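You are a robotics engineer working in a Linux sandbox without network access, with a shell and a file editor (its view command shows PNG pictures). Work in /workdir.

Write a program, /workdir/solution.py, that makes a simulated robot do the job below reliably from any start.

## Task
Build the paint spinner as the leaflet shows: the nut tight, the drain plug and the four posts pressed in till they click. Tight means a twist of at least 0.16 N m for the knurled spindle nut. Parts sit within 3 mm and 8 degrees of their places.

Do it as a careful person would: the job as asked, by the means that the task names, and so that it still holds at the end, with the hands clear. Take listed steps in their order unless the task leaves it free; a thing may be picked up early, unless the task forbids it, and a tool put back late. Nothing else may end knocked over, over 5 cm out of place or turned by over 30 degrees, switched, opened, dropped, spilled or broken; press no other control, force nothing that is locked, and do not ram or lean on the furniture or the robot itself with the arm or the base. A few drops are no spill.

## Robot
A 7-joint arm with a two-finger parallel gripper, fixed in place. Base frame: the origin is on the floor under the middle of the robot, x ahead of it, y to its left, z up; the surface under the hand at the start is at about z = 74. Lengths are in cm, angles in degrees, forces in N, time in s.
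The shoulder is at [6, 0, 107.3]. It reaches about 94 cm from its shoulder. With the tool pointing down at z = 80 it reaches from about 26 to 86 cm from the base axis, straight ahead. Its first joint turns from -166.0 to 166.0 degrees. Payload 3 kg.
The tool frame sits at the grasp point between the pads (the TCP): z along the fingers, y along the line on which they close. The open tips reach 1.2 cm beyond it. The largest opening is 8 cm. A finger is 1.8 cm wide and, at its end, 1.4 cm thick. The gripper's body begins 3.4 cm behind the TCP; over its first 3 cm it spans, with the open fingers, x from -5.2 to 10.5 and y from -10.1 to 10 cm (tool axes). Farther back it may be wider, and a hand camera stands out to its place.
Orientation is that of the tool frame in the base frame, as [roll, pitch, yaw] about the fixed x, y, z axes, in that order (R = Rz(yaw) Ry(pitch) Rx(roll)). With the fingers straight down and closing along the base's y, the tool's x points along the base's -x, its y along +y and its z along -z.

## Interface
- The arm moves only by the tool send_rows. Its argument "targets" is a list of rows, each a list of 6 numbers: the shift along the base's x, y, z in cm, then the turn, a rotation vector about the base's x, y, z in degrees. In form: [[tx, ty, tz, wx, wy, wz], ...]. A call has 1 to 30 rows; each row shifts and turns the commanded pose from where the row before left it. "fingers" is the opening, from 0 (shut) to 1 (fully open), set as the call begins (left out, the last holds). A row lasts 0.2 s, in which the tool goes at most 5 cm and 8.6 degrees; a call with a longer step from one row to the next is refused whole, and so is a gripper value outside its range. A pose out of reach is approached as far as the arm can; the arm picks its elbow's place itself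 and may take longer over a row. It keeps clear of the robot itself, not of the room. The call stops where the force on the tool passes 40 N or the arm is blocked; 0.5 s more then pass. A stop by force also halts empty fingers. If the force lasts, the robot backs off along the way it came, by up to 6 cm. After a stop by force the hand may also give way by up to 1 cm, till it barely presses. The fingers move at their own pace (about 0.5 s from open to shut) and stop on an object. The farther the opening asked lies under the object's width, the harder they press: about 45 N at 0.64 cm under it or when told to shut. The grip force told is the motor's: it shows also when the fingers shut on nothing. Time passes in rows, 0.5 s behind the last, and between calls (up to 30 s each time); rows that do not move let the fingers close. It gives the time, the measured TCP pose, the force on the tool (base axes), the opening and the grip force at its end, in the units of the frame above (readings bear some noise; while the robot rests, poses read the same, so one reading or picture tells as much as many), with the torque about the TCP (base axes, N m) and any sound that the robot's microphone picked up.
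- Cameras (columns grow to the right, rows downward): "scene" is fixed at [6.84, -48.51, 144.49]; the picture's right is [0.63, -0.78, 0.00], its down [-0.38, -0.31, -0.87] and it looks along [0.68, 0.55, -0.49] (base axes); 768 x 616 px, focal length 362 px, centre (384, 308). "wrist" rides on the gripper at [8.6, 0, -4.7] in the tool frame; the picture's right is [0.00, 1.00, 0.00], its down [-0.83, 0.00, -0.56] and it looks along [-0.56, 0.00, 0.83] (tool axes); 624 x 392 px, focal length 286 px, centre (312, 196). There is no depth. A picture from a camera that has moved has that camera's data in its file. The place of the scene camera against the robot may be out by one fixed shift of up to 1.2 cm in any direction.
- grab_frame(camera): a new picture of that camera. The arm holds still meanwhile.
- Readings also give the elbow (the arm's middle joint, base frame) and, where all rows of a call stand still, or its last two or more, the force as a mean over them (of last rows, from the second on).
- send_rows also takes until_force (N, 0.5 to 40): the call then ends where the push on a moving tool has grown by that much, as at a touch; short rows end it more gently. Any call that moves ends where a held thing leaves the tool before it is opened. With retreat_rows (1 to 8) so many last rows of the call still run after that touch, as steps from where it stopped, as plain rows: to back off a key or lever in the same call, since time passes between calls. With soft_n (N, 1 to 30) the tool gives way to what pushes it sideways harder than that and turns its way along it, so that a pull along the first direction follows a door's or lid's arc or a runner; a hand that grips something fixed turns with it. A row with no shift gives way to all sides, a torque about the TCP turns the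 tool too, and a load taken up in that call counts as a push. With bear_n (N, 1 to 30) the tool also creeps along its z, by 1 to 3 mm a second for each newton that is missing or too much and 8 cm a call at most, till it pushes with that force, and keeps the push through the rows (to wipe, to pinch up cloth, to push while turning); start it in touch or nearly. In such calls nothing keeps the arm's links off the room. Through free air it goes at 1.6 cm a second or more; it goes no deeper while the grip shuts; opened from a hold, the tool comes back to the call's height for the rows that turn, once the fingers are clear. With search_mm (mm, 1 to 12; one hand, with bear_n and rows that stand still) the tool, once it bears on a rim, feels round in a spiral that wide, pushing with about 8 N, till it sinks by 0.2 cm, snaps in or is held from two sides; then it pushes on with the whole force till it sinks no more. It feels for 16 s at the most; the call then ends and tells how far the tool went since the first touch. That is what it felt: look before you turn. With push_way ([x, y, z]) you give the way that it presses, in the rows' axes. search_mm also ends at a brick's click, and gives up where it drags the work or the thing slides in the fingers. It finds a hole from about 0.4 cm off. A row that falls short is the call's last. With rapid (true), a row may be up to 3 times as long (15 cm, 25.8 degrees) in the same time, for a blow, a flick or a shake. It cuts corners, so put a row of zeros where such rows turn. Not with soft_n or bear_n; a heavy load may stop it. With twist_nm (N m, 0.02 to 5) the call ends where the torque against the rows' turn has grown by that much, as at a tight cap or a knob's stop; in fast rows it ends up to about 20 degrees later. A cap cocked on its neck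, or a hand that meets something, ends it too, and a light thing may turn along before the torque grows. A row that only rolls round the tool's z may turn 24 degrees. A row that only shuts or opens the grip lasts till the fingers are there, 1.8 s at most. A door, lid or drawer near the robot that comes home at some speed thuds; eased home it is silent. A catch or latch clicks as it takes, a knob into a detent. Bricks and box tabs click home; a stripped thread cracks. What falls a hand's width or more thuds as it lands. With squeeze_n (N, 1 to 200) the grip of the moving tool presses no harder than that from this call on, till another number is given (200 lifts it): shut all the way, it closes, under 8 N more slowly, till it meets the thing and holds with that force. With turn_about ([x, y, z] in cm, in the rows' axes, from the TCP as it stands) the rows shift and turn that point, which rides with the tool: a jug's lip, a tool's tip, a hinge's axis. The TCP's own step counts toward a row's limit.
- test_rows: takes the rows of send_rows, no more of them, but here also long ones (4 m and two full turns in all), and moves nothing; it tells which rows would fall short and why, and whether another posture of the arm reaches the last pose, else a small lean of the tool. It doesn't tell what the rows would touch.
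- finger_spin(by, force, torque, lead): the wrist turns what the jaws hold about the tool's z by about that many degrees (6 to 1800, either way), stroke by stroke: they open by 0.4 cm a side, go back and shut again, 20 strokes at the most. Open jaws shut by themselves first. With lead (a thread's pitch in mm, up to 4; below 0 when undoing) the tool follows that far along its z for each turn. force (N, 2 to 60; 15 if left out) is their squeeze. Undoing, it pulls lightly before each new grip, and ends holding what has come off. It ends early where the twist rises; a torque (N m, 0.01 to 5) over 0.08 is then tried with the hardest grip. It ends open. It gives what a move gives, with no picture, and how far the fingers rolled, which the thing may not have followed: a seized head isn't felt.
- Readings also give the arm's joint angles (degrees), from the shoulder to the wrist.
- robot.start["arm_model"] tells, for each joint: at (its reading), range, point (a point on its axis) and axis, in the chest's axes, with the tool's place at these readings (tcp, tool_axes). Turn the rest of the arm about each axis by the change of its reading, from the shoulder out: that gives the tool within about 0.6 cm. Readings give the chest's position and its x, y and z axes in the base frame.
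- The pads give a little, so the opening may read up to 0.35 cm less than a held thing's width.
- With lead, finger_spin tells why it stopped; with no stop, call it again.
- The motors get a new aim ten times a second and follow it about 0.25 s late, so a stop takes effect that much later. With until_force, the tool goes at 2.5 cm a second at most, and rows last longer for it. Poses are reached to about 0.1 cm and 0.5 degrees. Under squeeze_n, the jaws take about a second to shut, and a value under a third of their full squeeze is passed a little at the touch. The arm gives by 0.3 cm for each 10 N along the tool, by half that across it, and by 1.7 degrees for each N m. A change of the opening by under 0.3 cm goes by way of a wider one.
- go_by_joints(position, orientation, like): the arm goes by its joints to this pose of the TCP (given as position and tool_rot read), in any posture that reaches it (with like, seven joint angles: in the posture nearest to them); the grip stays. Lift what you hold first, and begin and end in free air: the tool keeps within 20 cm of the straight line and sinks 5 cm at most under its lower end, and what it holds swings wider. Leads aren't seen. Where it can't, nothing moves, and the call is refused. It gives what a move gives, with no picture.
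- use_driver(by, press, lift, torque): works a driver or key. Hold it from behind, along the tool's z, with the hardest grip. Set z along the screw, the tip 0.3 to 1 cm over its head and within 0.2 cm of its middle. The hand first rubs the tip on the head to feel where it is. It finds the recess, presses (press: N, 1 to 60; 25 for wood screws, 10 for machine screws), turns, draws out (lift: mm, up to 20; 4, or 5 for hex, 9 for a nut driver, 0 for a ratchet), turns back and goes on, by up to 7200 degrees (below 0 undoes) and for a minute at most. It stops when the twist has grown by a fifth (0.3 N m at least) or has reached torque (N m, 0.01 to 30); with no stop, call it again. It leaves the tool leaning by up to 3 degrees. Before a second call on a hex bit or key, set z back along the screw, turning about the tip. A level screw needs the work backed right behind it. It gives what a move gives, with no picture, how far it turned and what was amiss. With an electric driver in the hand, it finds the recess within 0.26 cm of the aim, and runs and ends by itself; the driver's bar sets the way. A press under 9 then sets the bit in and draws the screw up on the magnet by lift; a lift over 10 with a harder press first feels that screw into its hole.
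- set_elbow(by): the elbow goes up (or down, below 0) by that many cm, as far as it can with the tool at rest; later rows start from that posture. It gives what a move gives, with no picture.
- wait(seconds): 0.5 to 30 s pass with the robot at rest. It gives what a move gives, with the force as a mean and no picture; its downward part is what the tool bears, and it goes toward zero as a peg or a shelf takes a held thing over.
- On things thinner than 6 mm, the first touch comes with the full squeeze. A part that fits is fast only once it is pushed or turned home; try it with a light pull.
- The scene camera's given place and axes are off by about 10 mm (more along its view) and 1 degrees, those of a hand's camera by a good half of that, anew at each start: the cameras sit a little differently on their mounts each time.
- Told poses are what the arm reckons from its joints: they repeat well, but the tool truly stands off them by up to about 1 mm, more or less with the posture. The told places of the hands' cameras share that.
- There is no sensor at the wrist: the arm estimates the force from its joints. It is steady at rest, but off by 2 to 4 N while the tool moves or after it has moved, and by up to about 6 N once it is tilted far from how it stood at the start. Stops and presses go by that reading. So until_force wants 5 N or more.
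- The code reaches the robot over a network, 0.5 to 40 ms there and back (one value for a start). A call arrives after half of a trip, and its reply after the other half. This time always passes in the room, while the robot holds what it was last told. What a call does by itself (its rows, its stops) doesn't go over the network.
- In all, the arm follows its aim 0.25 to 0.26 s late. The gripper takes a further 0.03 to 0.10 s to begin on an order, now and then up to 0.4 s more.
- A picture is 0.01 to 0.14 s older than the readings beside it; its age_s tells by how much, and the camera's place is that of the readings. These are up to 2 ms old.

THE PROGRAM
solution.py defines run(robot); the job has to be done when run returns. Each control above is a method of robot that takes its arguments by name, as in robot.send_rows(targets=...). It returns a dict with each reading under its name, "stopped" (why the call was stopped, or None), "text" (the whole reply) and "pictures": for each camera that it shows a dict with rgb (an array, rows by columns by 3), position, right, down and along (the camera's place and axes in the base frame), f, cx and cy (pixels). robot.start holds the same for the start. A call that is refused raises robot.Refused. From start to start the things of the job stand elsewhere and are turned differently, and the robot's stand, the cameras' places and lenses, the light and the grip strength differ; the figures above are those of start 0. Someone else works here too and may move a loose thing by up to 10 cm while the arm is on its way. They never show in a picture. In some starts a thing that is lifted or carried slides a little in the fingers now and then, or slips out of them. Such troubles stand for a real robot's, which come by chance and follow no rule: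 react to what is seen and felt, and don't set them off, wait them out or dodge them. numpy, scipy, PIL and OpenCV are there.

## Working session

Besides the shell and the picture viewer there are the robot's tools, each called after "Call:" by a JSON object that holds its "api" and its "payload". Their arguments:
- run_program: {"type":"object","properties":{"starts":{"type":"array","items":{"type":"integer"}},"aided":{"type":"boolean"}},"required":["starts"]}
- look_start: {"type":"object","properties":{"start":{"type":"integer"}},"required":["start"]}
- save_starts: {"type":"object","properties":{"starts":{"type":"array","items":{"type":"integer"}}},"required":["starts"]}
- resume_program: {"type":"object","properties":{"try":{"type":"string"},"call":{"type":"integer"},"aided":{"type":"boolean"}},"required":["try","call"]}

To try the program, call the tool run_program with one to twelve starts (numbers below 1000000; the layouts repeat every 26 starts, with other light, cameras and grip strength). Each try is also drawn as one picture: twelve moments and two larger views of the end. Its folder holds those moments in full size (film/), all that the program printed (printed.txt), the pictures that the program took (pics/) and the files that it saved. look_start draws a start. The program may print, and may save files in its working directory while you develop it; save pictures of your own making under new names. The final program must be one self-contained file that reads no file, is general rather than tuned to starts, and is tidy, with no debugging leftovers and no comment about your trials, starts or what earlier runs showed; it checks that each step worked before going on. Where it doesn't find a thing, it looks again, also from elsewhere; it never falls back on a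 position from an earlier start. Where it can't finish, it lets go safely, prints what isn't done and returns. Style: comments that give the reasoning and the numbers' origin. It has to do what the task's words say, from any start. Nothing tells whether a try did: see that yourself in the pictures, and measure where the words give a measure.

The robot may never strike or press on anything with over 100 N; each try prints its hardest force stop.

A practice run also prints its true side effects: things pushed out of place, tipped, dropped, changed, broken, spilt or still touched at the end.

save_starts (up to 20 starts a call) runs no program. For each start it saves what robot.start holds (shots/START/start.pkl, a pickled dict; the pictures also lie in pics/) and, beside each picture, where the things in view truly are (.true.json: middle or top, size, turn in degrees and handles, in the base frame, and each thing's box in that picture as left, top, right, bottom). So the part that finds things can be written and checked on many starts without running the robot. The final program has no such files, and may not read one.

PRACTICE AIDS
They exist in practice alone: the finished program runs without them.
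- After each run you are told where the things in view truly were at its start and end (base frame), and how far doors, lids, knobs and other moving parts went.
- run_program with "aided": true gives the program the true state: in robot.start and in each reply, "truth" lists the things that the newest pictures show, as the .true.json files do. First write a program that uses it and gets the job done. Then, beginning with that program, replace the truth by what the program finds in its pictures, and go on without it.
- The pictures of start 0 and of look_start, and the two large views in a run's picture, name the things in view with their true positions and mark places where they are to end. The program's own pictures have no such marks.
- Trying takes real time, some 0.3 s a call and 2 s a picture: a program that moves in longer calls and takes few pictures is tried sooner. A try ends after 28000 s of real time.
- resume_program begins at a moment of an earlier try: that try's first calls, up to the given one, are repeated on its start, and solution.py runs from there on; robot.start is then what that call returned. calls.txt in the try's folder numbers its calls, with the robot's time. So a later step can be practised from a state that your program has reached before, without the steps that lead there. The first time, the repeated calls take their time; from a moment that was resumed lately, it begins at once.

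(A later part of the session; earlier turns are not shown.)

```bash
cd /workdir && cat src/g_plan.py src/h_bench.py
```

```text
# ---------------------------------------------------------------- room for the hand

# Boxes as (low corner, high corner), measured in pictures of the robot. Those of the hand are in
# the tool's frame and mirrored in y; a finger's y counts from its pad.
FINGER = np.array([[(-0.9, 0, -1), (0.9, 1.45, TIP)], [(-1.05, 0.3, -2), (1.05, 2.1, -0.8)],
                   [(-1.15, 0.9, -3.5), (1.15, 2.7, -1.8)]])
HAND = np.array([[(-2, -10.2, -6), (2, 10.2, -3.45)], [(-2.8, -10.3, -12), (2.8, 10.3, -6)],
                 [(-5.3, -1.8, -9), (0, 1.8, -4.9)], [(0, -0.7, -11), (9, 0.7, -6.5)],
                 [(-4, -9.6, -16.5), (4, 9.6, -11.8)], [(-4.5, -4.5, -21), (4.5, 4.5, -11.5)]])
CAMERA = np.array([[(-1.5, -1.5, -3.5), (1.5, 1.5, 0)]])
WRIST = np.array([[(-5, -5.7, -8), (9, 5.7, 5.2)]])
FOREARM_BOXES = np.array([[(-5.5, -13, -24), (5.5, -4, 5.5)], [(-6, -6, -40), (6, 6, -12)]])
TIGHTEST, AMPLE = 0.1, 0.7  # room that will just do, and room that leaves no doubt


def box_gap(boxes, points, rounding=0.0):
    """The least distance of the points from the boxes, whose edges are rounded with that radius."""
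    points = np.ascontiguousarray(points.T)
    beyond = np.maximum(boxes[:, 0, :, None] - points, points - boxes[:, 1, :, None]) + rounding
    return np.sqrt(np.sum(np.maximum(beyond, 0) ** 2, 1).min(initial=np.inf)) - rounding


def box_bottom(boxes, frame):
    return frame.p[2] + (boxes * frame.R[2]).min(1).sum(-1).min()


class Obstacles:
    """Things as points. Each counts as solid down to the table, so a free pose is free above too."""

    def __init__(self, things, lens):
        self.lens, layers = lens, [np.zeros((0, 3))]
        for thing in things:
            skin = thing.pose.out(thing.shape.skin)
            layers += [skin - Z * drop for drop in np.arange(0, 1 if thing.kind == "leaflet" else 15, 2)]
        points = np.vstack(layers)
        points = points[points[:, 2] > TABLE + 0.1]
        # One point in each small cell will do; the highest, since the hand comes from above.
        points = points[np.argsort(-points[:, 2])]
        self.points = points[np.unique(np.round(points / [0.15, 0.15, 1.5]), axis=0, return_index=True)[1]]
        self.tree = cKDTree(self.points)

    @functools.lru_cache(maxsize=1)
    def beside(self, tool):
        """The least gap round all but the fingers, and the points near those, in the tool's frame.

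        Gaps count for less the less exactly that part of the robot is known.
        """
        near = self.points[self.tree.query_ball_point(tool.out(-Z * 8), 17)]
        camera, arm, gaps = tool @ MOUNT @ self.lens.offset, posture(tool), []
        for boxes, rounding, frame, points, doubt in (
                (HAND, 0.5, tool, near, 1.5), (CAMERA, 0, camera, near, 1.5),
                (WRIST, 3, arm.wrist, self.points, 3), (FOREARM_BOXES, 3, arm.forearm, self.points, 3)):
            bottom = box_bottom(boxes, frame)
            gap = box_gap(boxes, frame.into(points[points[:, 2] > bottom - 1.5 * doubt]), rounding)
            gaps.append(min(bottom - TABLE, gap) / doubt)
        local = tool.into(near[length(near - tool.p) < 9])
        return min(gaps), np.where(Y > 0, abs(local), local)

    def room(self, tool, opening, closed):
        """The least gap round the robot while the fingers go between the two openings."""
        gap, points = self.beside(tool)
        return min(gap, box_gap(FINGER + np.outer([closed, opening], Y) / 2, points))

    def gap(self, shape, pose):
        return shape.gap(pose.into(self.points)).min(initial=np.inf)

    def covers(self, part):
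        """Whether something lies on the part or hangs over it."""
        return any(self.gap(part.shape, part.pose.shifted(Z * lift)) < -0.05 for lift in np.arange(0.6, 5, 0.1))

    def cost(self, tool, opening, closed):
        """How awkward the pose is: 0 if easy, endless if it can't be taken."""
        effort = strain(tool)
        room = self.room(tool, opening, closed) if effort < np.inf else 0
        return effort + 5 * max(AMPLE - room, 0) ** 2 if room >= TIGHTEST else np.inf


# ---------------------------------------------------------------- choosing grips

# Where a part is held: its wall's stretch along its axis, a point in that stretch, and how far
# beyond the TCP that point lies. The fingertips have to stay above what the part is set on.
Hold = collections.namedtuple("Hold", "low high point depth")
HOLDS = {
    "bowl": Hold(2, 5, 3.6, 0),
    "plug": Hold(0.5, 2.7, 2.5, 0.35),
    "sleeve": Hold(0, 1.5, 0.75, 0.45),
    "bearing": Hold(0, 1, 0.5, 0.45),
    "shield": Hold(0, 0.8, 0.4, 0.45),
    "hub": Hold(0, 1.6, 1.2, 0.3),
    "red arm": Hold(0, 0.8, 0.4, 0.85),
    "yellow arm": Hold(0, 0.8, 0.4, 0.85),
    "washer": Hold(0, 0.2, 0.1, 0.75),
    "nut": Hold(0, 1.4, 0.9, 0.45),
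    "red post": Hold(0.7, 4.1, 3.3, 0),
    "yellow post": Hold(0.7, 3.3, 2.6, 0),
}
LEANS = (-2.5, 2.5, *range(-60, 61, 5))
PLAY = 0.9  # how much wider than a part the fingers open

# tool is the hand's pose as it takes the part, and grip is that pose in the part's frame.
Plan = collections.namedtuple("Plan", "cost tool grip width opening")
NO_PLAN = Plan(np.inf, None, None, 0, 0)


def alike(kind, pose):
    """The poses in which the part would be just as it is in this one."""
    step = 180 if "arm" in kind else 90 if kind == "hub" else 10
    if step == 10:
        pose = Pose(pose.p, turn(Z * heading(pose.axis)) @ turn(Y * pose.tilt))
    flips = [Pose()] + [Pose(Z * SHAPES[kind].height, turn(X * 180))] * (kind in REVERSIBLE)
    return [pose @ flip @ upright(0 * Z, spin) for flip in flips for spin in range(0, 360, step)]


def pinches(kind, pose):
    """Where and along what the fingers may close on a part in this pose, with a cost for each."""
    middle, (along, across, axis) = pose.out(Z * HOLDS[kind].point), pose.R.T
    if kind == "bowl":
        return [(middle + BOWL_WALL * across, side * across, 0) for side in (1, -1)]
    ways = [(middle, turn(axis * spin) @ across, 0) for spin in range(0, 90 if kind == "hub" else 1, 10)]
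    if abs(across[2]) > 0.15:
        # What lies aslant can also be held by its edges: good enough to lay it down elsewhere.
        lower_edge = middle - Z * abs(across[2]) * SHAPES[kind].corners[0][:, 1].max()
        ways.append((lower_edge, unit(np.cross(Z, along)), 0.5 + 2 * abs(across[2])))
    return [(point + off * along, way, cost + 0.3 * abs(off) + 4 * abs(way[2]))
            for off in ((0, 1, -1, 2, -2, 3.5, -3.5) if "arm" in kind else (0,))
            for point, way, cost in ways if abs(way[2]) < 0.25]


def grips(part):
    """Yields a plan, its surroundings not yet weighed, for each way in which the part can be held."""
    hold, thin, floor = HOLDS[part.kind], is_flat_washer(part), max(part.lowest, TABLE)
    for pose in alike(part.kind, part.pose):
        if part.kind in REVERSIBLE and pose.tilt > 100:
            continue
        wall = np.outer(np.linspace(hold.low, hold.high, 12) - hold.point, pose.axis)
        for point, across, cost in pinches(part.kind, pose):
            down = unit(across * across[2] - Z)
            plumb = np.c_[np.cross(across, down), across, down]
            width = 0.35 if part.kind == "bowl" else np.ptp(pose.out(part.shape.corners[0]) @ across)
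            for lean, aside in itertools.product(LEANS, (0,) if part.shape.ball > 4 else (0, 0.5, -0.5)):
                R = plumb @ turn(Y * lean)
                tool = Pose(point - R @ [aside, 0, hold.depth], R)
                tips = TIP * -R[2, 2] + 0.9 * abs(R[2, 0]) + (width / 2 + 2) * abs(R[2, 1])
                tool.p[2] = max(tool.p[2], floor + tips + (0.02 if thin else 0.18))
                # The pads have to cover the part's wall by some margin on every side.
                x, _, z = tool.into(point + wall).T
                if np.min([0.9 - abs(x), TIP - z, z + 1], 0).max() > (0.1 if thin else 0.25):
                    # Two middling leans, where it is taken and where it is set upright, beat one large one.
                    leans = np.array([abs(lean), np.degrees(np.arccos(np.clip(-tool.axis @ pose.axis, -1, 1)))]) / 80
                    yield Plan(cost + leans.sum() + 2 * leans @ leans + 2 * abs(aside),
                               tool, pose.inverse() @ tool, width, width)


def best_target(grip, width, targets, obstacles, limit=np.inf):
    """Of the targets, each a cost and a pose of the part, the cheapest for this grip under the limit."""
    options = []
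    for cost, pose in targets:
        tool = pose @ grip
        if tool.axis[2] < -0.35:
            # The wrist's roll costs a little, which keeps the camera on the robot's side.
            options.append((cost + abs(wrap(heading(tool.R[:, 1]) - 90 - bearing_of(tool.p))) / 600, tool, pose))
    best = np.inf, None
    for cost, tool, pose in sorted(options, key=first):
        if cost >= min(limit, best[0]):
            break
        best = min(best, (cost + obstacles.cost(tool, width + PLAY, width), pose), key=first)
    return best


def plan(part, targets_for, obstacles):
    """The best grip in which the part can be both taken and brought to one of that grip's targets."""
    best, endings = NO_PLAN, {}
    if obstacles.covers(part):
        return best
    for cost, tool, grip, width, _ in sorted(grips(part), key=first):
        if cost >= best.cost:
            break
        key = tuple(np.round(np.r_[grip.p, grip.R.ravel()], 2))
        if cost + endings.get(key, 0) >= best.cost:
            continue
        taking, opening = min((extra + obstacles.cost(tool, width + play, width), width + play)
                              for play, extra in ((2 * PLAY, 0), (PLAY, 0.2), (PLAY / 2, 1)))
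        if key not in endings and cost + taking < best.cost:
            endings[key] = best_target(grip, width, targets_for(grip), obstacles, best.cost - cost)[0]
        best = min(best, Plan(cost + taking + endings.get(key, np.inf), tool, grip, width, opening), key=first)
    return best


def resting(kind, spot, grip):
    """Targets on the table: upright, or as nearly so as the hand can come in this grip.

    A pin let go aslant would topple and roll, so it is either stood up or laid flat.
    """
    targets, hinge = [], unit(np.cross(grip.axis, -Z))
    for tilt in (0, 90) if kind in PEGS else range(0, int(angle_between(grip.axis, -Z)) + 1, 10):
        part = Thing(kind).put(0 * Z, turn(hinge * tilt))
        lying = part.pose.shifted(-Z * part.lowest)
        cost = (tilt > 0) + (0 if kind in PEGS else tilt / 15)
        targets += [(cost, upright(spot, yaw) @ lying) for yaw in range(0, 360, 20)]
    return targets


# ---------------------------------------------------------------- the table and what is on it

# Large and bright things are looked for first, since each one found explains pixels away.
PARTS = ("bowl", "red arm", "yellow arm", "shield", "hub", "plug", "sleeve", "nut",
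         "red post", "red post", "yellow post", "yellow post", "bearing", "washer")
AREA = lattice(np.arange(-15, 115, 0.4), np.arange(-105, 105, 0.4), [TABLE])[:, :, 0]
# The sides from which a thing is looked at, as (yaw from its bearing, lean).
TWO_SIDES = ((-45, -10), (45, -10))
THREE_SIDES = ((-60, -10), (0, -10), (60, -10))
ALL_SIDES = ((-90, 10), (-45, -20), (0, 0), (45, 15), (90, -20), (140, -20))
LENS_SPREAD = 0.8  # about how far the camera may be off on its mount, in cm and in degrees
LEDGES = {"rack": SHAPES["rack"].height, "foot": 1.88, "bowl": BOWL_FLOOR}
HEADROOM = 5.5  # over the table, on every way: no loose part is as tall, wherever it has been put


class Bench:
    """What is known to be on the table, and the hand's ways above it."""

    def __init__(self, robot):
        self.arm = Arm(robot)
        self.fixtures, self.built, self.loose = [], [], []
        self.missing = [Thing(kind) for kind in PARTS]
        self.foot = self.table = self.back = self.held = self.grip = self.held_width = None

    def others(self, *things):
        return without(self.fixtures + self.built + self.loose, self.held, *things)

    def obstacles(self, *left_out):
        return Obstacles(self.others(*left_out), self.arm.lens)

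    def lose(self, part):
        if part in self.loose:
            self.loose.remove(part)
            self.missing.append(part)

    def ground(self, points):
        """The points, set down on what a fallen part would lie on there: table, rack, foot or bowl."""
        points = np.array(points, float)
        points[..., 2] = TABLE
        for thing in self.others():
            if thing.kind in LEDGES:
                level = np.where(Z > 0, thing.pose.p[2] + LEDGES[thing.kind], points)
                over = thing.shape.gap(thing.pose.into(level - Z * 0.1)) < 0
                points = np.where(over[..., None], np.maximum(level, points), points)
        return points

    def place(self, part, pose):
        part.pose = pose
        if part in self.missing:
            self.missing.remove(part)
            self.loose.append(part)

    # ------------------------------------------------------------ moving

    def check_hold(self):
        """Keeps track of the held part, and notices if it has slipped out."""
        if self.held:
            part = self.held
            part.pose = self.arm.pose @ self.grip.inverse()
            if self.arm.opening < self.held_width / 4:
                self.held = None
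                self.lose(part)
                raise Setback(f"the {part.kind} slipped out of the fingers")

    def check_move(self, arrived):
        self.check_hold()
        if not arrived:
            raise Setback(f"the hand did not get through ({self.arm.stopped or 'it fell short'})")

    def is_free(self, tool, obstacles):
        if self.held:
            load = Thing(self.held.kind, tool @ self.grip.inverse())
            if load.lowest < TABLE + HEADROOM or obstacles.gap(load.shape, load.pose) < 1.4:
                return False
        return tool.p[2] - TIP > TABLE + HEADROOM and obstacles.room(tool, FULL_OPENING, 0) > 1

    def free_way(self, goal):
        """The lowest way that is free all along: straight up if need be, and over to above the goal."""
        obstacles = self.obstacles()
        for level in TABLE + np.arange(HEADROOM, 35, 1.5):
            start, end = (pose.shifted(Z * max(level - pose.p[2], 0)) for pose in (self.arm.aim, goal))
            if all(self.is_free(pose, obstacles) for pose in [start] + sweep(start, end, 2)):
                return start, end
        raise Setback("there is no free way for the hand")

    def travel(self, goal):
        """Goes to a pose in free air. Empty fingers open on the way, out of the camera's sight."""
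        arm, (start, end) = self.arm, self.free_way(goal)
        step = 4.5 if not self.held else 1.5 if self.held.kind == "bowl" else 3
        if start.p[2] > arm.aim.p[2]:
            self.check_move(arm.follow([start], step / 2))
        way = sweep(start, end, step)
        for k in range(0, len(way), 8):
            self.check_move(arm.follow(way[k:k + 8], **({} if self.held else {"fingers": 1.0})))
            arm.square_up(12)
        if end.p[2] > goal.p[2]:
            self.check_move(arm.follow([goal], step / 2))
        arm.settle(goal, 0.17)

    # ------------------------------------------------------------ looking

    def look(self):
        """Takes a picture, and notices any loose part that ought to show in it but doesn't."""
        view = self.arm.look()
        for part in without(self.loose, self.held):
            share, visible = colour_support(part, [view], self.fixtures + self.built + self.loose)
            if visible > 0.7 and share < 0.2 and length(part.centre - view.camera.p) < 40:
                self.lose(part)
        return view

    def views_of(self, point, distance, sides):
        """Pictures of the point from the given sides, or from as near to each as the hand can go."""
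        obstacles, views = self.obstacles(), []
        for yaw, lean in sides if to_polar(self.arm.aim)[5] < 0 else sides[::-1]:
            options = (viewpoint(point, bearing_of(point) + yaw * share, lean + extra, distance + farther)
                       for share in (1, 0.6, 0.3) for farther in (0, 4, 8) for extra in (0, 10, -10, 20, 30))
            pose = next((pose for pose in options if strain(pose) < 1.5 and self.is_free(pose, obstacles)), None)
            if pose:
                self.travel(pose)
                views.append(self.look())
        if not views:
            raise Setback("the camera can't be brought to the place")
        return views

    def views_along(self, bearings, distance, height, lean):
        """Pictures with the camera on an arc round the robot, taken from the nearer end on."""
        views = []
        for bearing in sorted(bearings, reverse=bool(bearing_of(self.arm.aim.p) > np.mean(bearings))):
            R = hand_turn(bearing, lean)
            self.travel(Pose(around(bearing, distance, TABLE + height) - R @ MOUNT.p, R))
            views.append(self.look())
        return views

    def views_of_table(self, again):
        """Two arcs of overlapping pictures over the table; a little elsewhere each time again."""
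        bearings = heading((AREA[self.table & (abs(range_of(AREA) - 75) < 1)] - SHOULDER).T)
        low, high = np.percentile(bearings, (5, 95))
        stops = np.linspace(low, high, int((high - low) / 20) + 2 + again)
        return (self.views_along(stops, 64 - 3 * again, 26, -12)
                + self.views_along((stops[1:] + stops[:-1]) / 2, 45 - 3 * again, 26, -12))

    def measure_foot(self, foot, lens_spread=0):
        """Looks at the foot from all sides, and fits it first by its colour, then by its edges."""
        views, level = self.views_of(foot.pose.p + Z * 9, 22, ALL_SIDES), (3, 3, 0, 0, 0, 0)
        fit([foot], views, level, (100, 30, 10), lens_spread=lens_spread, pair=View.match_patch)
        fit([foot], views, level, (6, 4, 2, 2), self.others(), lens_spread)
        return views

    def find_foot(self, again):
        """Finds the foot from afar. Measuring it tells how the camera sits on its mount, too."""
        lens = self.arm.lens
        lens.set(np.zeros(6))
        wide = self.views_along(np.linspace(-60, 90, 6 + again), 27 + 3 * again, 33, 0)
        lens.balance(wide)
        coarse = AREA[::3, ::3]
        for spot in Scan(wide, []).spots("foot", coarse, range_of(coarse) < 95)[:1 + again]:
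            foot = Thing("foot", Pose(spot))
            close = self.measure_foot(foot, LENS_SPREAD)
            for view in wide + close:
                view.mask_fingers()
            if support(foot, close, []) > FOUND:
                return foot, wide + close
            lens.set(np.zeros(6))
        raise Setback("the foot is not to be seen")

    def survey(self, again):
        """Maps the table: the foot, the leaflet, the wooden stand and the parts."""
        self.built = []
        self.foot, views = self.find_foot(again)
        self.built, self.table = [self.foot], Scan(views, []).table(AREA)
        views += self.views_of_table(again)
        fit([self.foot], views, STANDING, (5, 3, 2), lens_spread=LENS_SPREAD)
        scan = Scan(views, [self.foot])
        self.table = scan.table(AREA)
        leaflet = scan.leaflet(AREA, self.table)
        _, along, before = np.moveaxis(leaflet.pose.into(AREA), -1, 0)
        self.table &= ((before > 0.5) | (abs(along) > 22)) & (range_of(AREA) < 105)
        rack = Scan(views, [self.foot, leaflet]).find("rack", AREA, self.table)[1]
        if not rack:
            raise Setback("the wooden stand is not to be seen")
        self.back = leaflet.pose.yaw + wrap(rack.pose.yaw - leaflet.pose.yaw, 180)
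        self.fixtures = [leaflet, rack] + [Thing(kind, upright(rack.pose.p, self.back) @ at) for kind, at in STAND]
        self.search(views, self.table)
        # Many things at many depths tell the lens's place better than the foot alone.
        standing = [self.foot, rack] + [part for part in self.loose if part.pose.tilt < 0.01]
        fit(standing, views, STANDING, (3, 2), self.others(), lens_spread=LENS_SPREAD)
        for part in without(self.loose, *standing):
            fit([part], views, ANYHOW, (3, 2), self.others())

    def search(self, views, allowed):
        for part in list(self.missing):
            found = Scan(views, self.others()).find(part.kind, self.ground(AREA), allowed)[1]
            if found:
                self.place(part, found.pose)

    def seek(self, part):
        """Looks for a missing part: round where it last was, then over the whole table, twice."""
        if part.pose.p.any():
            last = np.r_[part.centre[:2], TABLE]
            self.search(self.views_of(last, 30, THREE_SIDES), self.table & (length(AREA - last) < 22))
        for again in (1, 2):
            if part in self.missing:
                self.search(self.views_of_table(again), self.table)
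        if part in self.missing:
            raise Setback(f"the {part.kind} is not to be seen")

    def inspect(self, part):
        """Measures a loose part from close by."""
        views = self.views_of(part.centre, 16 + part.shape.ball, THREE_SIDES)
        scan = Scan(views, self.others(part))
        self.lose(part)
        score, seen = max(scan.judge(copy.copy(part), part.pose.tilt > 0.01),
                          scan.identify(part.kind, self.ground(part.centre)), key=first)
        if score < FOUND:
            raise Setback(f"the {part.kind} is no longer where it was")
        self.place(part, seen.pose)

    def free_spot(self, part):
        """A place on the table, in easy reach and near the part, with room for it and the fingers."""
        inland = ndimage.distance_transform_edt(self.table)[::3, ::3] * length(AREA[1, 0] - AREA[0, 0])
        spots, inland = AREA[::3, ::3][inland > 0], inland[inland > 0]
        apart = cKDTree(self.obstacles(part).points[:, :2]).query(spots[:, :2])[0]
        room = np.min([apart, inland - 5, length(spots - self.foot.pose.p) - 18], 0) - part.shape.ball
        remote = np.maximum(abs(range_of(spots) - 60) - 8, 0)
        return spots[np.argmax(np.minimum(room, 6) - 0.2 * remote - 0.02 * length(spots - part.centre))]
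```

```bash
cd /workdir && cat src/i_job.py
```

```text
# ---------------------------------------------------------------- handling parts

class Hands(Bench):
    """Picks parts up and puts them down."""

    def confirm(self, part):
        """A last look from just above the part: someone may have moved it or its neighbours."""
        known, view, seen, screens = len(self.loose), self.look(), copy.copy(part), self.others(part)
        if colour_support(part, [view], screens)[1] > 0.6:
            fit([seen], [view], STANDING, (5, 3, 2), screens)
            if length(seen.centre - part.centre) > 0.3 or support(seen, [view], screens) < GLIMPSED:
                self.lose(part)
        if len(self.loose) < known:
            raise Setback(f"the {self.missing[-1].kind} has moved")

    def come_down(self, tool, opening):
        """Lowers the open fingers to the pose; the last stretch slowly, as the table may be near."""
        arm = self.arm
        arm.open(opening)
        self.check_move(arm.feel(tool.shifted(Z * 0.6), 0.5))
        arm.feel(tool, 0.12)
        self.check_move(arm.near(tool, 0.4, 2.5))

    def pick(self, part, how):
        arm = self.arm
        self.travel(how.tool.shifted(Z * 7))
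        self.confirm(part)
        if is_flat_washer(part):
            # It is thinner than the arm is exact: feel for the table, and stay just off it.
            self.come_down(how.tool.shifted(Z * 0.2), how.opening)
            arm.feel(how.tool.shifted(-Z * 0.5), 0.04, 5)
            arm.settle(Pose([*how.tool.p[:2], arm.pose.p[2] + 0.05], how.tool.R), (0.1, 0.1, 0.035))
        else:
            self.come_down(how.tool, how.opening)
            arm.settle(how.tool)
        arm.shut()
        if not max(how.width - 0.5, 0.1) < arm.opening < how.width + 0.4:
            arm.open(how.opening)
            self.lose(part)
            raise Setback(f"the fingers missed the {part.kind}")
        self.held, self.grip, self.held_width = part, how.grip, arm.opening
        self.check_move(arm.feel(arm.aim.shifted(Z * 2), 0.3, 15))

    def release(self):
        self.arm.open(self.held_width + PLAY)
        self.held = None

    def set_down(self):
        """Puts the held part on a free spot of the table."""
        arm, part = self.arm, self.held
        target = best_target(self.grip, self.held_width, self.put_aside(part)(self.grip), self.obstacles())[1]
        if not target:
            raise Setback(f"the {part.kind} can't be set down")
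        tool = target @ self.grip
        self.travel(tool.shifted(Z * 6))
        if arm.feel(tool.shifted(Z), 0.4):
            arm.feel(tool.shifted(-Z * 0.05), 0.08)
        self.check_hold()
        self.release()
        self.inspect(part)

    def put_aside(self, part):
        """Gives, for a grip, the targets on a free spot of the table."""
        return functools.partial(resting, part.kind, self.free_spot(part))

    def shift(self, part, waiting=()):
        """Moves a part to where it is easy to take, or else whatever loose part is in its way."""
        how = plan(part, self.put_aside(part), self.obstacles(part))
        if how.tool:
            self.pick(part, how)
            return self.set_down()
        gaps = [(Obstacles([other], self.arm.lens).gap(part.shape, part.pose), other)
                for other in without(self.loose, part, *waiting)]
        gap, neighbour = min(gaps, key=first, default=(np.inf, None))
        if gap > 8 or len(waiting) > 1:
            raise Setback(f"the fingers can't get at the {part.kind}")
        self.shift(neighbour, (*waiting, part))

    def fetch(self, part, targets):
        """Takes the part in a grip that will bring it to one of the targets, and returns that one."""
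        def targets_for(grip):
            return targets if abs(grip.R[2, 1]) < 0.05 else []

        for _ in range(4):
            how = plan(part, targets_for, self.obstacles(part))
            if how.tool:
                target = best_target(how.grip, how.width, targets, self.obstacles(part))[1]
                self.pick(part, how)
                return target
            self.shift(part)
        raise Setback(f"no grip brings the {part.kind} to its place")

    def see_bowl_in_hand(self):
        """Held by its rim, the bowl swings by a few degrees, which moves its middle by half a cm."""
        view, bowl, tool = self.look(), self.held, self.arm.pose
        self.check_hold()
        seen = copy.copy(bowl)
        fit([seen], [view], (0.3, 0.05, 0.3, 2, 5, 4), (20, 12, 8, 5, 3, 2), pivot=tool)
        if edge_support(seen, [view], []) > FOUND:
            self.grip = bowl.pose.shifted((seen.pose.p - bowl.pose.p) * LEVEL).inverse() @ tool

    def move_foot(self, spot):
        """Lifts the bare foot by its spindle, just clear of the table, and sets it down at the spot."""
        arm, foot = self.arm, self.foot
        way = spot - foot.pose.p
        if length(way) > 1:
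            tool = Pose(foot.pose.p + Z * (SPINDLE_TOP - 2.5), hand_turn(bearing_of(spot)))
            self.travel(tool.shifted(Z * 6))
            self.come_down(tool, 3)
            arm.shut()
            arm.follow([tool.shifted(Z), tool.shifted(Z + way), tool.shifted(way)], 0.25, until_force=30)
            arm.open(3)
            foot.pose = foot.pose.shifted((arm.pose.p - tool.p) * LEVEL)
            self.measure_foot(foot)
            if length(spot - foot.pose.p) > 1:
                raise Setback("the foot has not come along")

    def bring_out(self, part):
        """Shifts a part. If the spindle keeps the hand from it, the foot has to step aside first."""
        targets_for, surroundings = self.put_aside(part), self.obstacles(self.foot)

        def cost(way):
            foot = Thing("foot", self.foot.pose.shifted(way))
            return length(way) / 10 + plan(part, targets_for, Obstacles(self.fixtures + [foot], self.arm.lens)).cost

        def is_open(way):
            poses = [self.foot.pose.shifted(way * share) for share in (0.5, 1)]
            return range_of(poses[1].p) < 76 and all(surroundings.gap(self.foot.shape, pose) > 1 for pose in poses)

        if cost(0 * Z) == np.inf:
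            ways = [0 * Z, *filter(is_open, [*ring(4, 6), *ring(8, 10)])]
            self.move_foot(self.foot.pose.p + min(ways, key=cost))
        self.shift(part)


# ---------------------------------------------------------------- building

# Heights over the table of a part's underside: as it is left on the spindle, and on the last
# ledge that it can catch on. The nut is left where the thread begins.
Seat = collections.namedtuple("Seat", "height ledge")
SPINDLE_TOP, SHOULDER_TOP, HUB_TOP, COLLAR_TOP = SHAPES["foot"].height, 13.4, 13.13, 6.0
SEATS = {
    "bowl": Seat(2.0, COLLAR_TOP),
    "sleeve": Seat(6.2, SHOULDER_TOP),
    "bearing": Seat(7.7, SHOULDER_TOP),
    "shield": Seat(8.7, SHOULDER_TOP),
    "hub": Seat(10.0, SHOULDER_TOP),
    "red arm": Seat(11.6, HUB_TOP),
    "yellow arm": Seat(12.4, HUB_TOP),
    "washer": Seat(13.2, SPINDLE_TOP - 0.6),  # held so lightly that it tips that far on the top
    "nut": Seat(14.3, SPINDLE_TOP),
}
NUT_HOME = 13.5   # the tight nut's underside, on the washer
PITCH = 1.25      # mm, an M8 thread's
TIGHT = 0.16      # N m, as the task says
ORDER = ("bowl", "plug", "sleeve", "bearing", "shield", "hub", "red arm", "yellow arm", "washer", "nut",
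         "red post", "red post", "yellow post", "yellow post")
# Where to try when a part catches: a sunflower's spiral, as dense as the nut's play of 0.1 cm needs.
ASIDES = [toward(137.5 * k) * 0.09 * np.sqrt(k + 1) for k in range(1, 28)]
ATTEMPTS = 8


class Builder(Hands):
    """Takes the leaflet's steps, and sees that each has worked."""

    def __init__(self, robot):
        super().__init__(robot)
        self.drain, self.nut_is_tight = None, False

    def fitted(self, kind):
        return [thing for thing in self.built if thing.kind == kind]

    def seat(self, kind):
        """Where the next part of this kind belongs. As in the leaflet, the yellow arm points back."""
        if kind == "plug":
            return Pose(self.drain.pose.p + Z * (BOWL_FLOOR - PEGS[kind]))
        if kind in PEGS:
            arm = self.fitted(kind.replace("post", "arm"))[0]
            holes = [arm.pose.out([x, 0, arm.shape.height - PEGS[kind]]) for x in (-ARM_HOLE, ARM_HOLE)]
            # The hole that is farther back comes first, so that the hand needn't reach over a post.
            holes.sort(key=lambda hole: -hole @ toward(self.back + 45))
            return Pose(holes[len(self.fitted(kind))])
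        yaw = self.back
        if kind == "red arm":
            yaw += 90 + wrap(self.fitted("hub")[0].pose.yaw - self.back, 90)
        elif kind == "yellow arm":
            yaw = self.fitted("red arm")[0].pose.yaw + 90
        return upright(self.foot.pose.p + Z * SEATS[kind].height, yaw)

    def lower(self, tool, slack):
        """Lowers the held part to the tool pose, or to within the slack of it, feeling for the way on."""
        arm, goal = self.arm, tool
        for aside in ASIDES:
            arm.feel(goal, 0.2)
            self.check_hold()
            height = arm.pose.p[2] - goal.p[2]
            if height < slack:
                return
            goal = tool.shifted(aside * (2 if self.held.kind == "bowl" else 1))
            lifted = goal.shifted(Z * (height + 0.3))
            if arm.feel(lifted, 0.2):
                arm.settle(lifted, 0.1)
        raise Setback(f"the {self.held.kind} does not go down")

    def click_in(self):
        """Presses the held pin home. It clicks at about 9 N; much more would only bend the arms."""
        for force in (14, 20):
            self.arm.press(force, 4)
            if self.arm.clicked:
                return
        raise Setback(f"the {self.held.kind} does not click")

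    def put_in(self, part):
        """Fetches the part, brings it down on its seat and lets it go."""
        arm, kind, seat = self.arm, part.kind, self.seat(part.kind)
        mouth = seat.p[2] + PEGS[kind] if kind in PEGS else TABLE + SPINDLE_TOP
        # The spindle's end stops the palm, so a ring can only be started on it and slides the rest.
        started = seat.p[2] if kind in PEGS or kind == "bowl" else max(mouth - 2.2, seat.p[2])
        target = self.fetch(part, [(0, pose) for pose in alike(kind, Pose([*seat.p[:2], started], seat.R))])
        underside = target.p[2] - Thing(kind, target).lowest  # not 0 for a part that goes on upside down

        def tool_at(z):
            return Pose([*seat.p[:2], z + underside], target.R) @ self.grip

        self.travel(tool_at(mouth + 2))
        if kind == "bowl":
            self.see_bowl_in_hand()
        if arm.feel(tool_at(mouth + 0.6), 0.3):
            arm.settle(tool_at(mouth + 0.6))
        self.check_hold()
        if kind in PEGS:
            self.click_in()
        else:
            obstacles = self.obstacles()
            depth = next((z for z in np.arange(seat.p[2], started, 0.1)
                          if obstacles.room(tool_at(z), self.held_width + PLAY, self.held_width) > 0.25), started)
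            self.lower(tool_at(depth), TABLE + SEATS[kind].ledge - 0.3 - depth)
        self.release()

    def follow_spinner(self, views):
        """Lays what is built on the pictures anew: the foot may have been nudged, and the arms turn."""
        stack = [copy.copy(thing) for thing in self.built if thing.kind not in (*PEGS, "bowl")]
        fit(stack, views, (0.3, 0.3, 0, 0, 0, 3), (8, 5, 3, 2), stack + self.fitted("bowl"), pivot=self.foot.pose)
        nudge = stack[0].pose.p - self.foot.pose.p
        if length(nudge) > 0.17:  # two pictures tell it to about 0.1 cm
            for thing in self.built:
                thing.pose = thing.pose.shifted(nudge)
        arms = self.fitted("red arm") + self.fitted("yellow arm")
        fit(arms, views, (0.1, 0.1, 0, 0, 0, 10), (20, 10, 5, 3, 2), self.others())

    def sits(self, part):
        """Looks whether the part sits at its seat, and counts it as built if so."""
        kind, seat = part.kind, self.seat(part.kind)
        self.place(part, seat)
        views, screens = self.views_of(part.centre, 17 + part.shape.ball, TWO_SIDES), self.others(part)
        if kind not in PEGS:
            slide(part, views, np.outer(np.arange(-0.2, SPINDLE_TOP - SEATS[kind].height + 0.2, 0.05), Z), screens)
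        fit([part], views, (0.3, 0.3, 0.2, 0, 0, 10), (5, 3, 2), screens)
        # A post hardly shows against its arm, but the click has told that it is home.
        clicked = kind in PEGS and self.arm.clicked
        if not clicked and support(part, views, screens) < GLIMPSED:
            self.lose(part)
            return False
        # A part that has caught is 0.6 cm too high at the least; pictures tell heights to half that.
        seated = clicked if kind in PEGS else part.pose.p[2] < seat.p[2] + 0.35
        if kind != "bowl":
            part.pose = Pose(seat.p if seated else [*seat.p[:2], part.pose.p[2]], part.pose.R)
        if seated:
            self.loose.remove(part)
            self.built.append(part)
            self.arm.clicked = False
            self.follow_spinner(views)
        return seated

    def mount(self, part, again):
        if again and len(self.built) == 1:
            self.measure_foot(self.foot)
        elif again and part.kind == "plug" and not self.arm.clicked:
            self.find_drain()
        elif again:
            self.follow_spinner(self.views_of(self.foot.pose.p + Z * 12, 22, TWO_SIDES))
        if again and length((part.centre - self.foot.pose.p) * LEVEL) < 11 and self.sits(part):
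            return
        if part in self.missing:
            self.seek(part)
        if again or part.pose.tilt > 3:
            self.inspect(part)
        self.put_in(part)
        if not self.sits(part):
            raise Setback(f"the {part.kind} does not sit at its place")

    def make_room(self, home, again):
        """Moves those parts away that the growing spinner would cover or put out of reach."""
        if again:
            self.measure_foot(self.foot)
        for part in list(self.missing):
            if part in self.missing:
                self.seek(part)
        bowl, red, yellow = (Thing(kind, upright(home + Z * SEATS[kind].height, self.back + yaw))
                             for kind, yaw in (("bowl", 0), ("red arm", 90), ("yellow arm", 0)))
        posts = [Thing("red post", Pose(arm.pose.out(X * x))) for arm in (red, yellow) for x in (-ARM_HOLE, ARM_HOLE)]
        now, soon, last = (Obstacles([*self.fixtures, Thing("foot", Pose(home)), *more], self.arm.lens)
                           for more in ([], [bowl], [bowl, red, yellow, *posts]))

        def is_crowded(part):
            then = last if ORDER.index(part.kind) > ORDER.index("red arm") else soon
            harder = plan(part, self.put_aside(part), then).cost - 2
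            return harder > 0 and harder >= plan(part, self.put_aside(part), now).cost

        for part in sorted(self.loose, key=lambda part: range_of(part.centre)):
            for _ in range(3):
                if part.kind == "bowl" or part not in self.loose or not is_crowded(part):
                    break
                self.bring_out(part)
        self.move_foot(home)

    def find_drain(self):
        bowl = self.fitted("bowl")[0]
        views = self.views_of(bowl.centre, 24, ((-70, -25), (0, -25), (70, -25)))
        self.drain = Thing("drain", Pose([*bowl.pose.p[:2], TABLE + SEATS["bowl"].height]))
        slide(self.drain, views, np.vstack([ring(DRAIN_HOLE + off, 500) for off in (-0.12, 0, 0.12)]), [])
        fit([self.drain], views, STANDING, (4, 3, 2), self.others())
        if support(self.drain, views, [self.foot]) < GLIMPSED:
            raise Setback("the bowl's drain is not to be seen")

    def turn_bowl(self, _):
        """Turns the bowl on its collar till the drain is in front, where the leaflet has it."""
        arm, middle = self.arm, self.seat("bowl").p
        for _ in range(4):
            self.find_drain()
            amiss = wrap(self.back + 180 - heading(self.drain.pose.p - middle))
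            if abs(amiss) < 5:
                return
            strokes = int(abs(amiss) / 120) + 1
            angles = bearing_of(middle) + 180 + np.linspace(-0.5, 0.5, 25) * amiss / strokes
            way = [Pose(middle + toward(a) * BOWL_WALL + Z * HOLDS["bowl"].point, hand_turn(a - 90)) for a in angles]
            for _ in range(strokes):
                self.travel(way[0].shifted(Z * 5))
                self.come_down(way[0], 2)
                arm.shut()
                arm.follow(way[1:], until_force=15)
                arm.open(2)
        raise Setback("the bowl does not turn")

    def twist(self):
        """Turns the nut a little. Returns the twist that it bore: what the wrist loses on letting go.

        That reading is noisy, so it counts no higher than the wrist's springing back bears out.
        """
        arm = self.arm
        arm.shut()
        arm.follow([Pose(arm.aim.p, turn(-Z * angle) @ arm.aim.R) for angle in (2, 4, 6)])
        torque, yaw = arm.reply["torque"][2], arm.pose.yaw
        arm.open(arm.opening + PLAY)
        print("NOTE twist %.2f %.1f" % (torque - arm.reply["torque"][2], wrap(yaw - arm.pose.yaw)))
        return min(torque - arm.reply["torque"][2], wrap(yaw - arm.pose.yaw) / WRIST_GIVE)

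    def tighten(self, _):
        """Runs the nut down two turns at a time, as the hand drifts off the axis meanwhile."""
        arm, nut, home = self.arm, self.fitted("nut")[0], self.foot.pose.p + Z * NUT_HOME
        # At this height the pads cover the nut over its whole run, and keep off the washer.
        tool = Pose(home + Z * 1.65, hand_turn(bearing_of(home) + 45))
        self.travel(tool.shifted(Z * 4))
        for turns in range(2, 13, 2):
            self.come_down(tool, 2 * nut.shape.radius + 1.5 * PLAY)
            arm.settle(tool)
            arm.spin(720, 1.5 * TIGHT, PITCH)
            # The pads slide before the thread could strip, and often before the full twist is on.
            if (arm.stopped or turns > 6) and max(self.twist() for _ in range(5)) > 1.25 * TIGHT:
                break
        else:
            raise Setback("the nut does not get tight")
        nut.pose = Pose(home)
        views, seen = self.views_of(nut.centre, 20, TWO_SIDES), copy.copy(nut)
        self.follow_spinner(views)
        slide(seen, views, np.outer(np.arange(-0.2, 1.2, 0.05), Z), self.others(nut))
        print("NOTE nut", seen.pose.p - home)
        if seen.pose.p[2] > home[2] + 0.4:
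            raise Setback("the nut is tight without being down on the washer")
        self.nut_is_tight = True

    def insist(self, step, *arguments):
        """Takes a step, and after a setback frees the hand and takes it again. Tells whether it worked."""
        for again in range(ATTEMPTS):
            try:
                if self.held:
                    self.set_down()
                step(*arguments, again)
                return True
            except (Setback, self.arm.robot.Refused) as setback:
                print(f"Setback: {setback}.")
        return False

    def build(self):
        """Goes through the leaflet till the end, or till a step can't be taken."""
        if not self.insist(self.survey):
            return
        self.insist(self.make_room, self.foot.pose.p)
        for kind in ORDER:
            part = next(part for part in self.loose + self.missing if part.kind == kind)
            sequel = {"bowl": self.turn_bowl, "nut": self.tighten}.get(kind)
            if not self.insist(self.mount, part) or sequel and not self.insist(sequel):
                return

    def withdraw(self, _):
        bearing = bearing_of(self.arm.aim.p)
        self.travel(Pose(around(bearing, 45, TABLE + 28), hand_turn(bearing)))

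    def undone(self):
        parts = [f"{kind} not in place" for kind in ORDER[len(self.built[1:]):]]
        return parts + ["nut not tight"] * (not self.nut_is_tight)


def run(robot):
    builder = Builder(robot)
    builder.build()
    builder.insist(builder.withdraw)
    undone = builder.undone()
    print(f"Not done: {', '.join(undone)}." if undone else "The paint spinner is built.")
```

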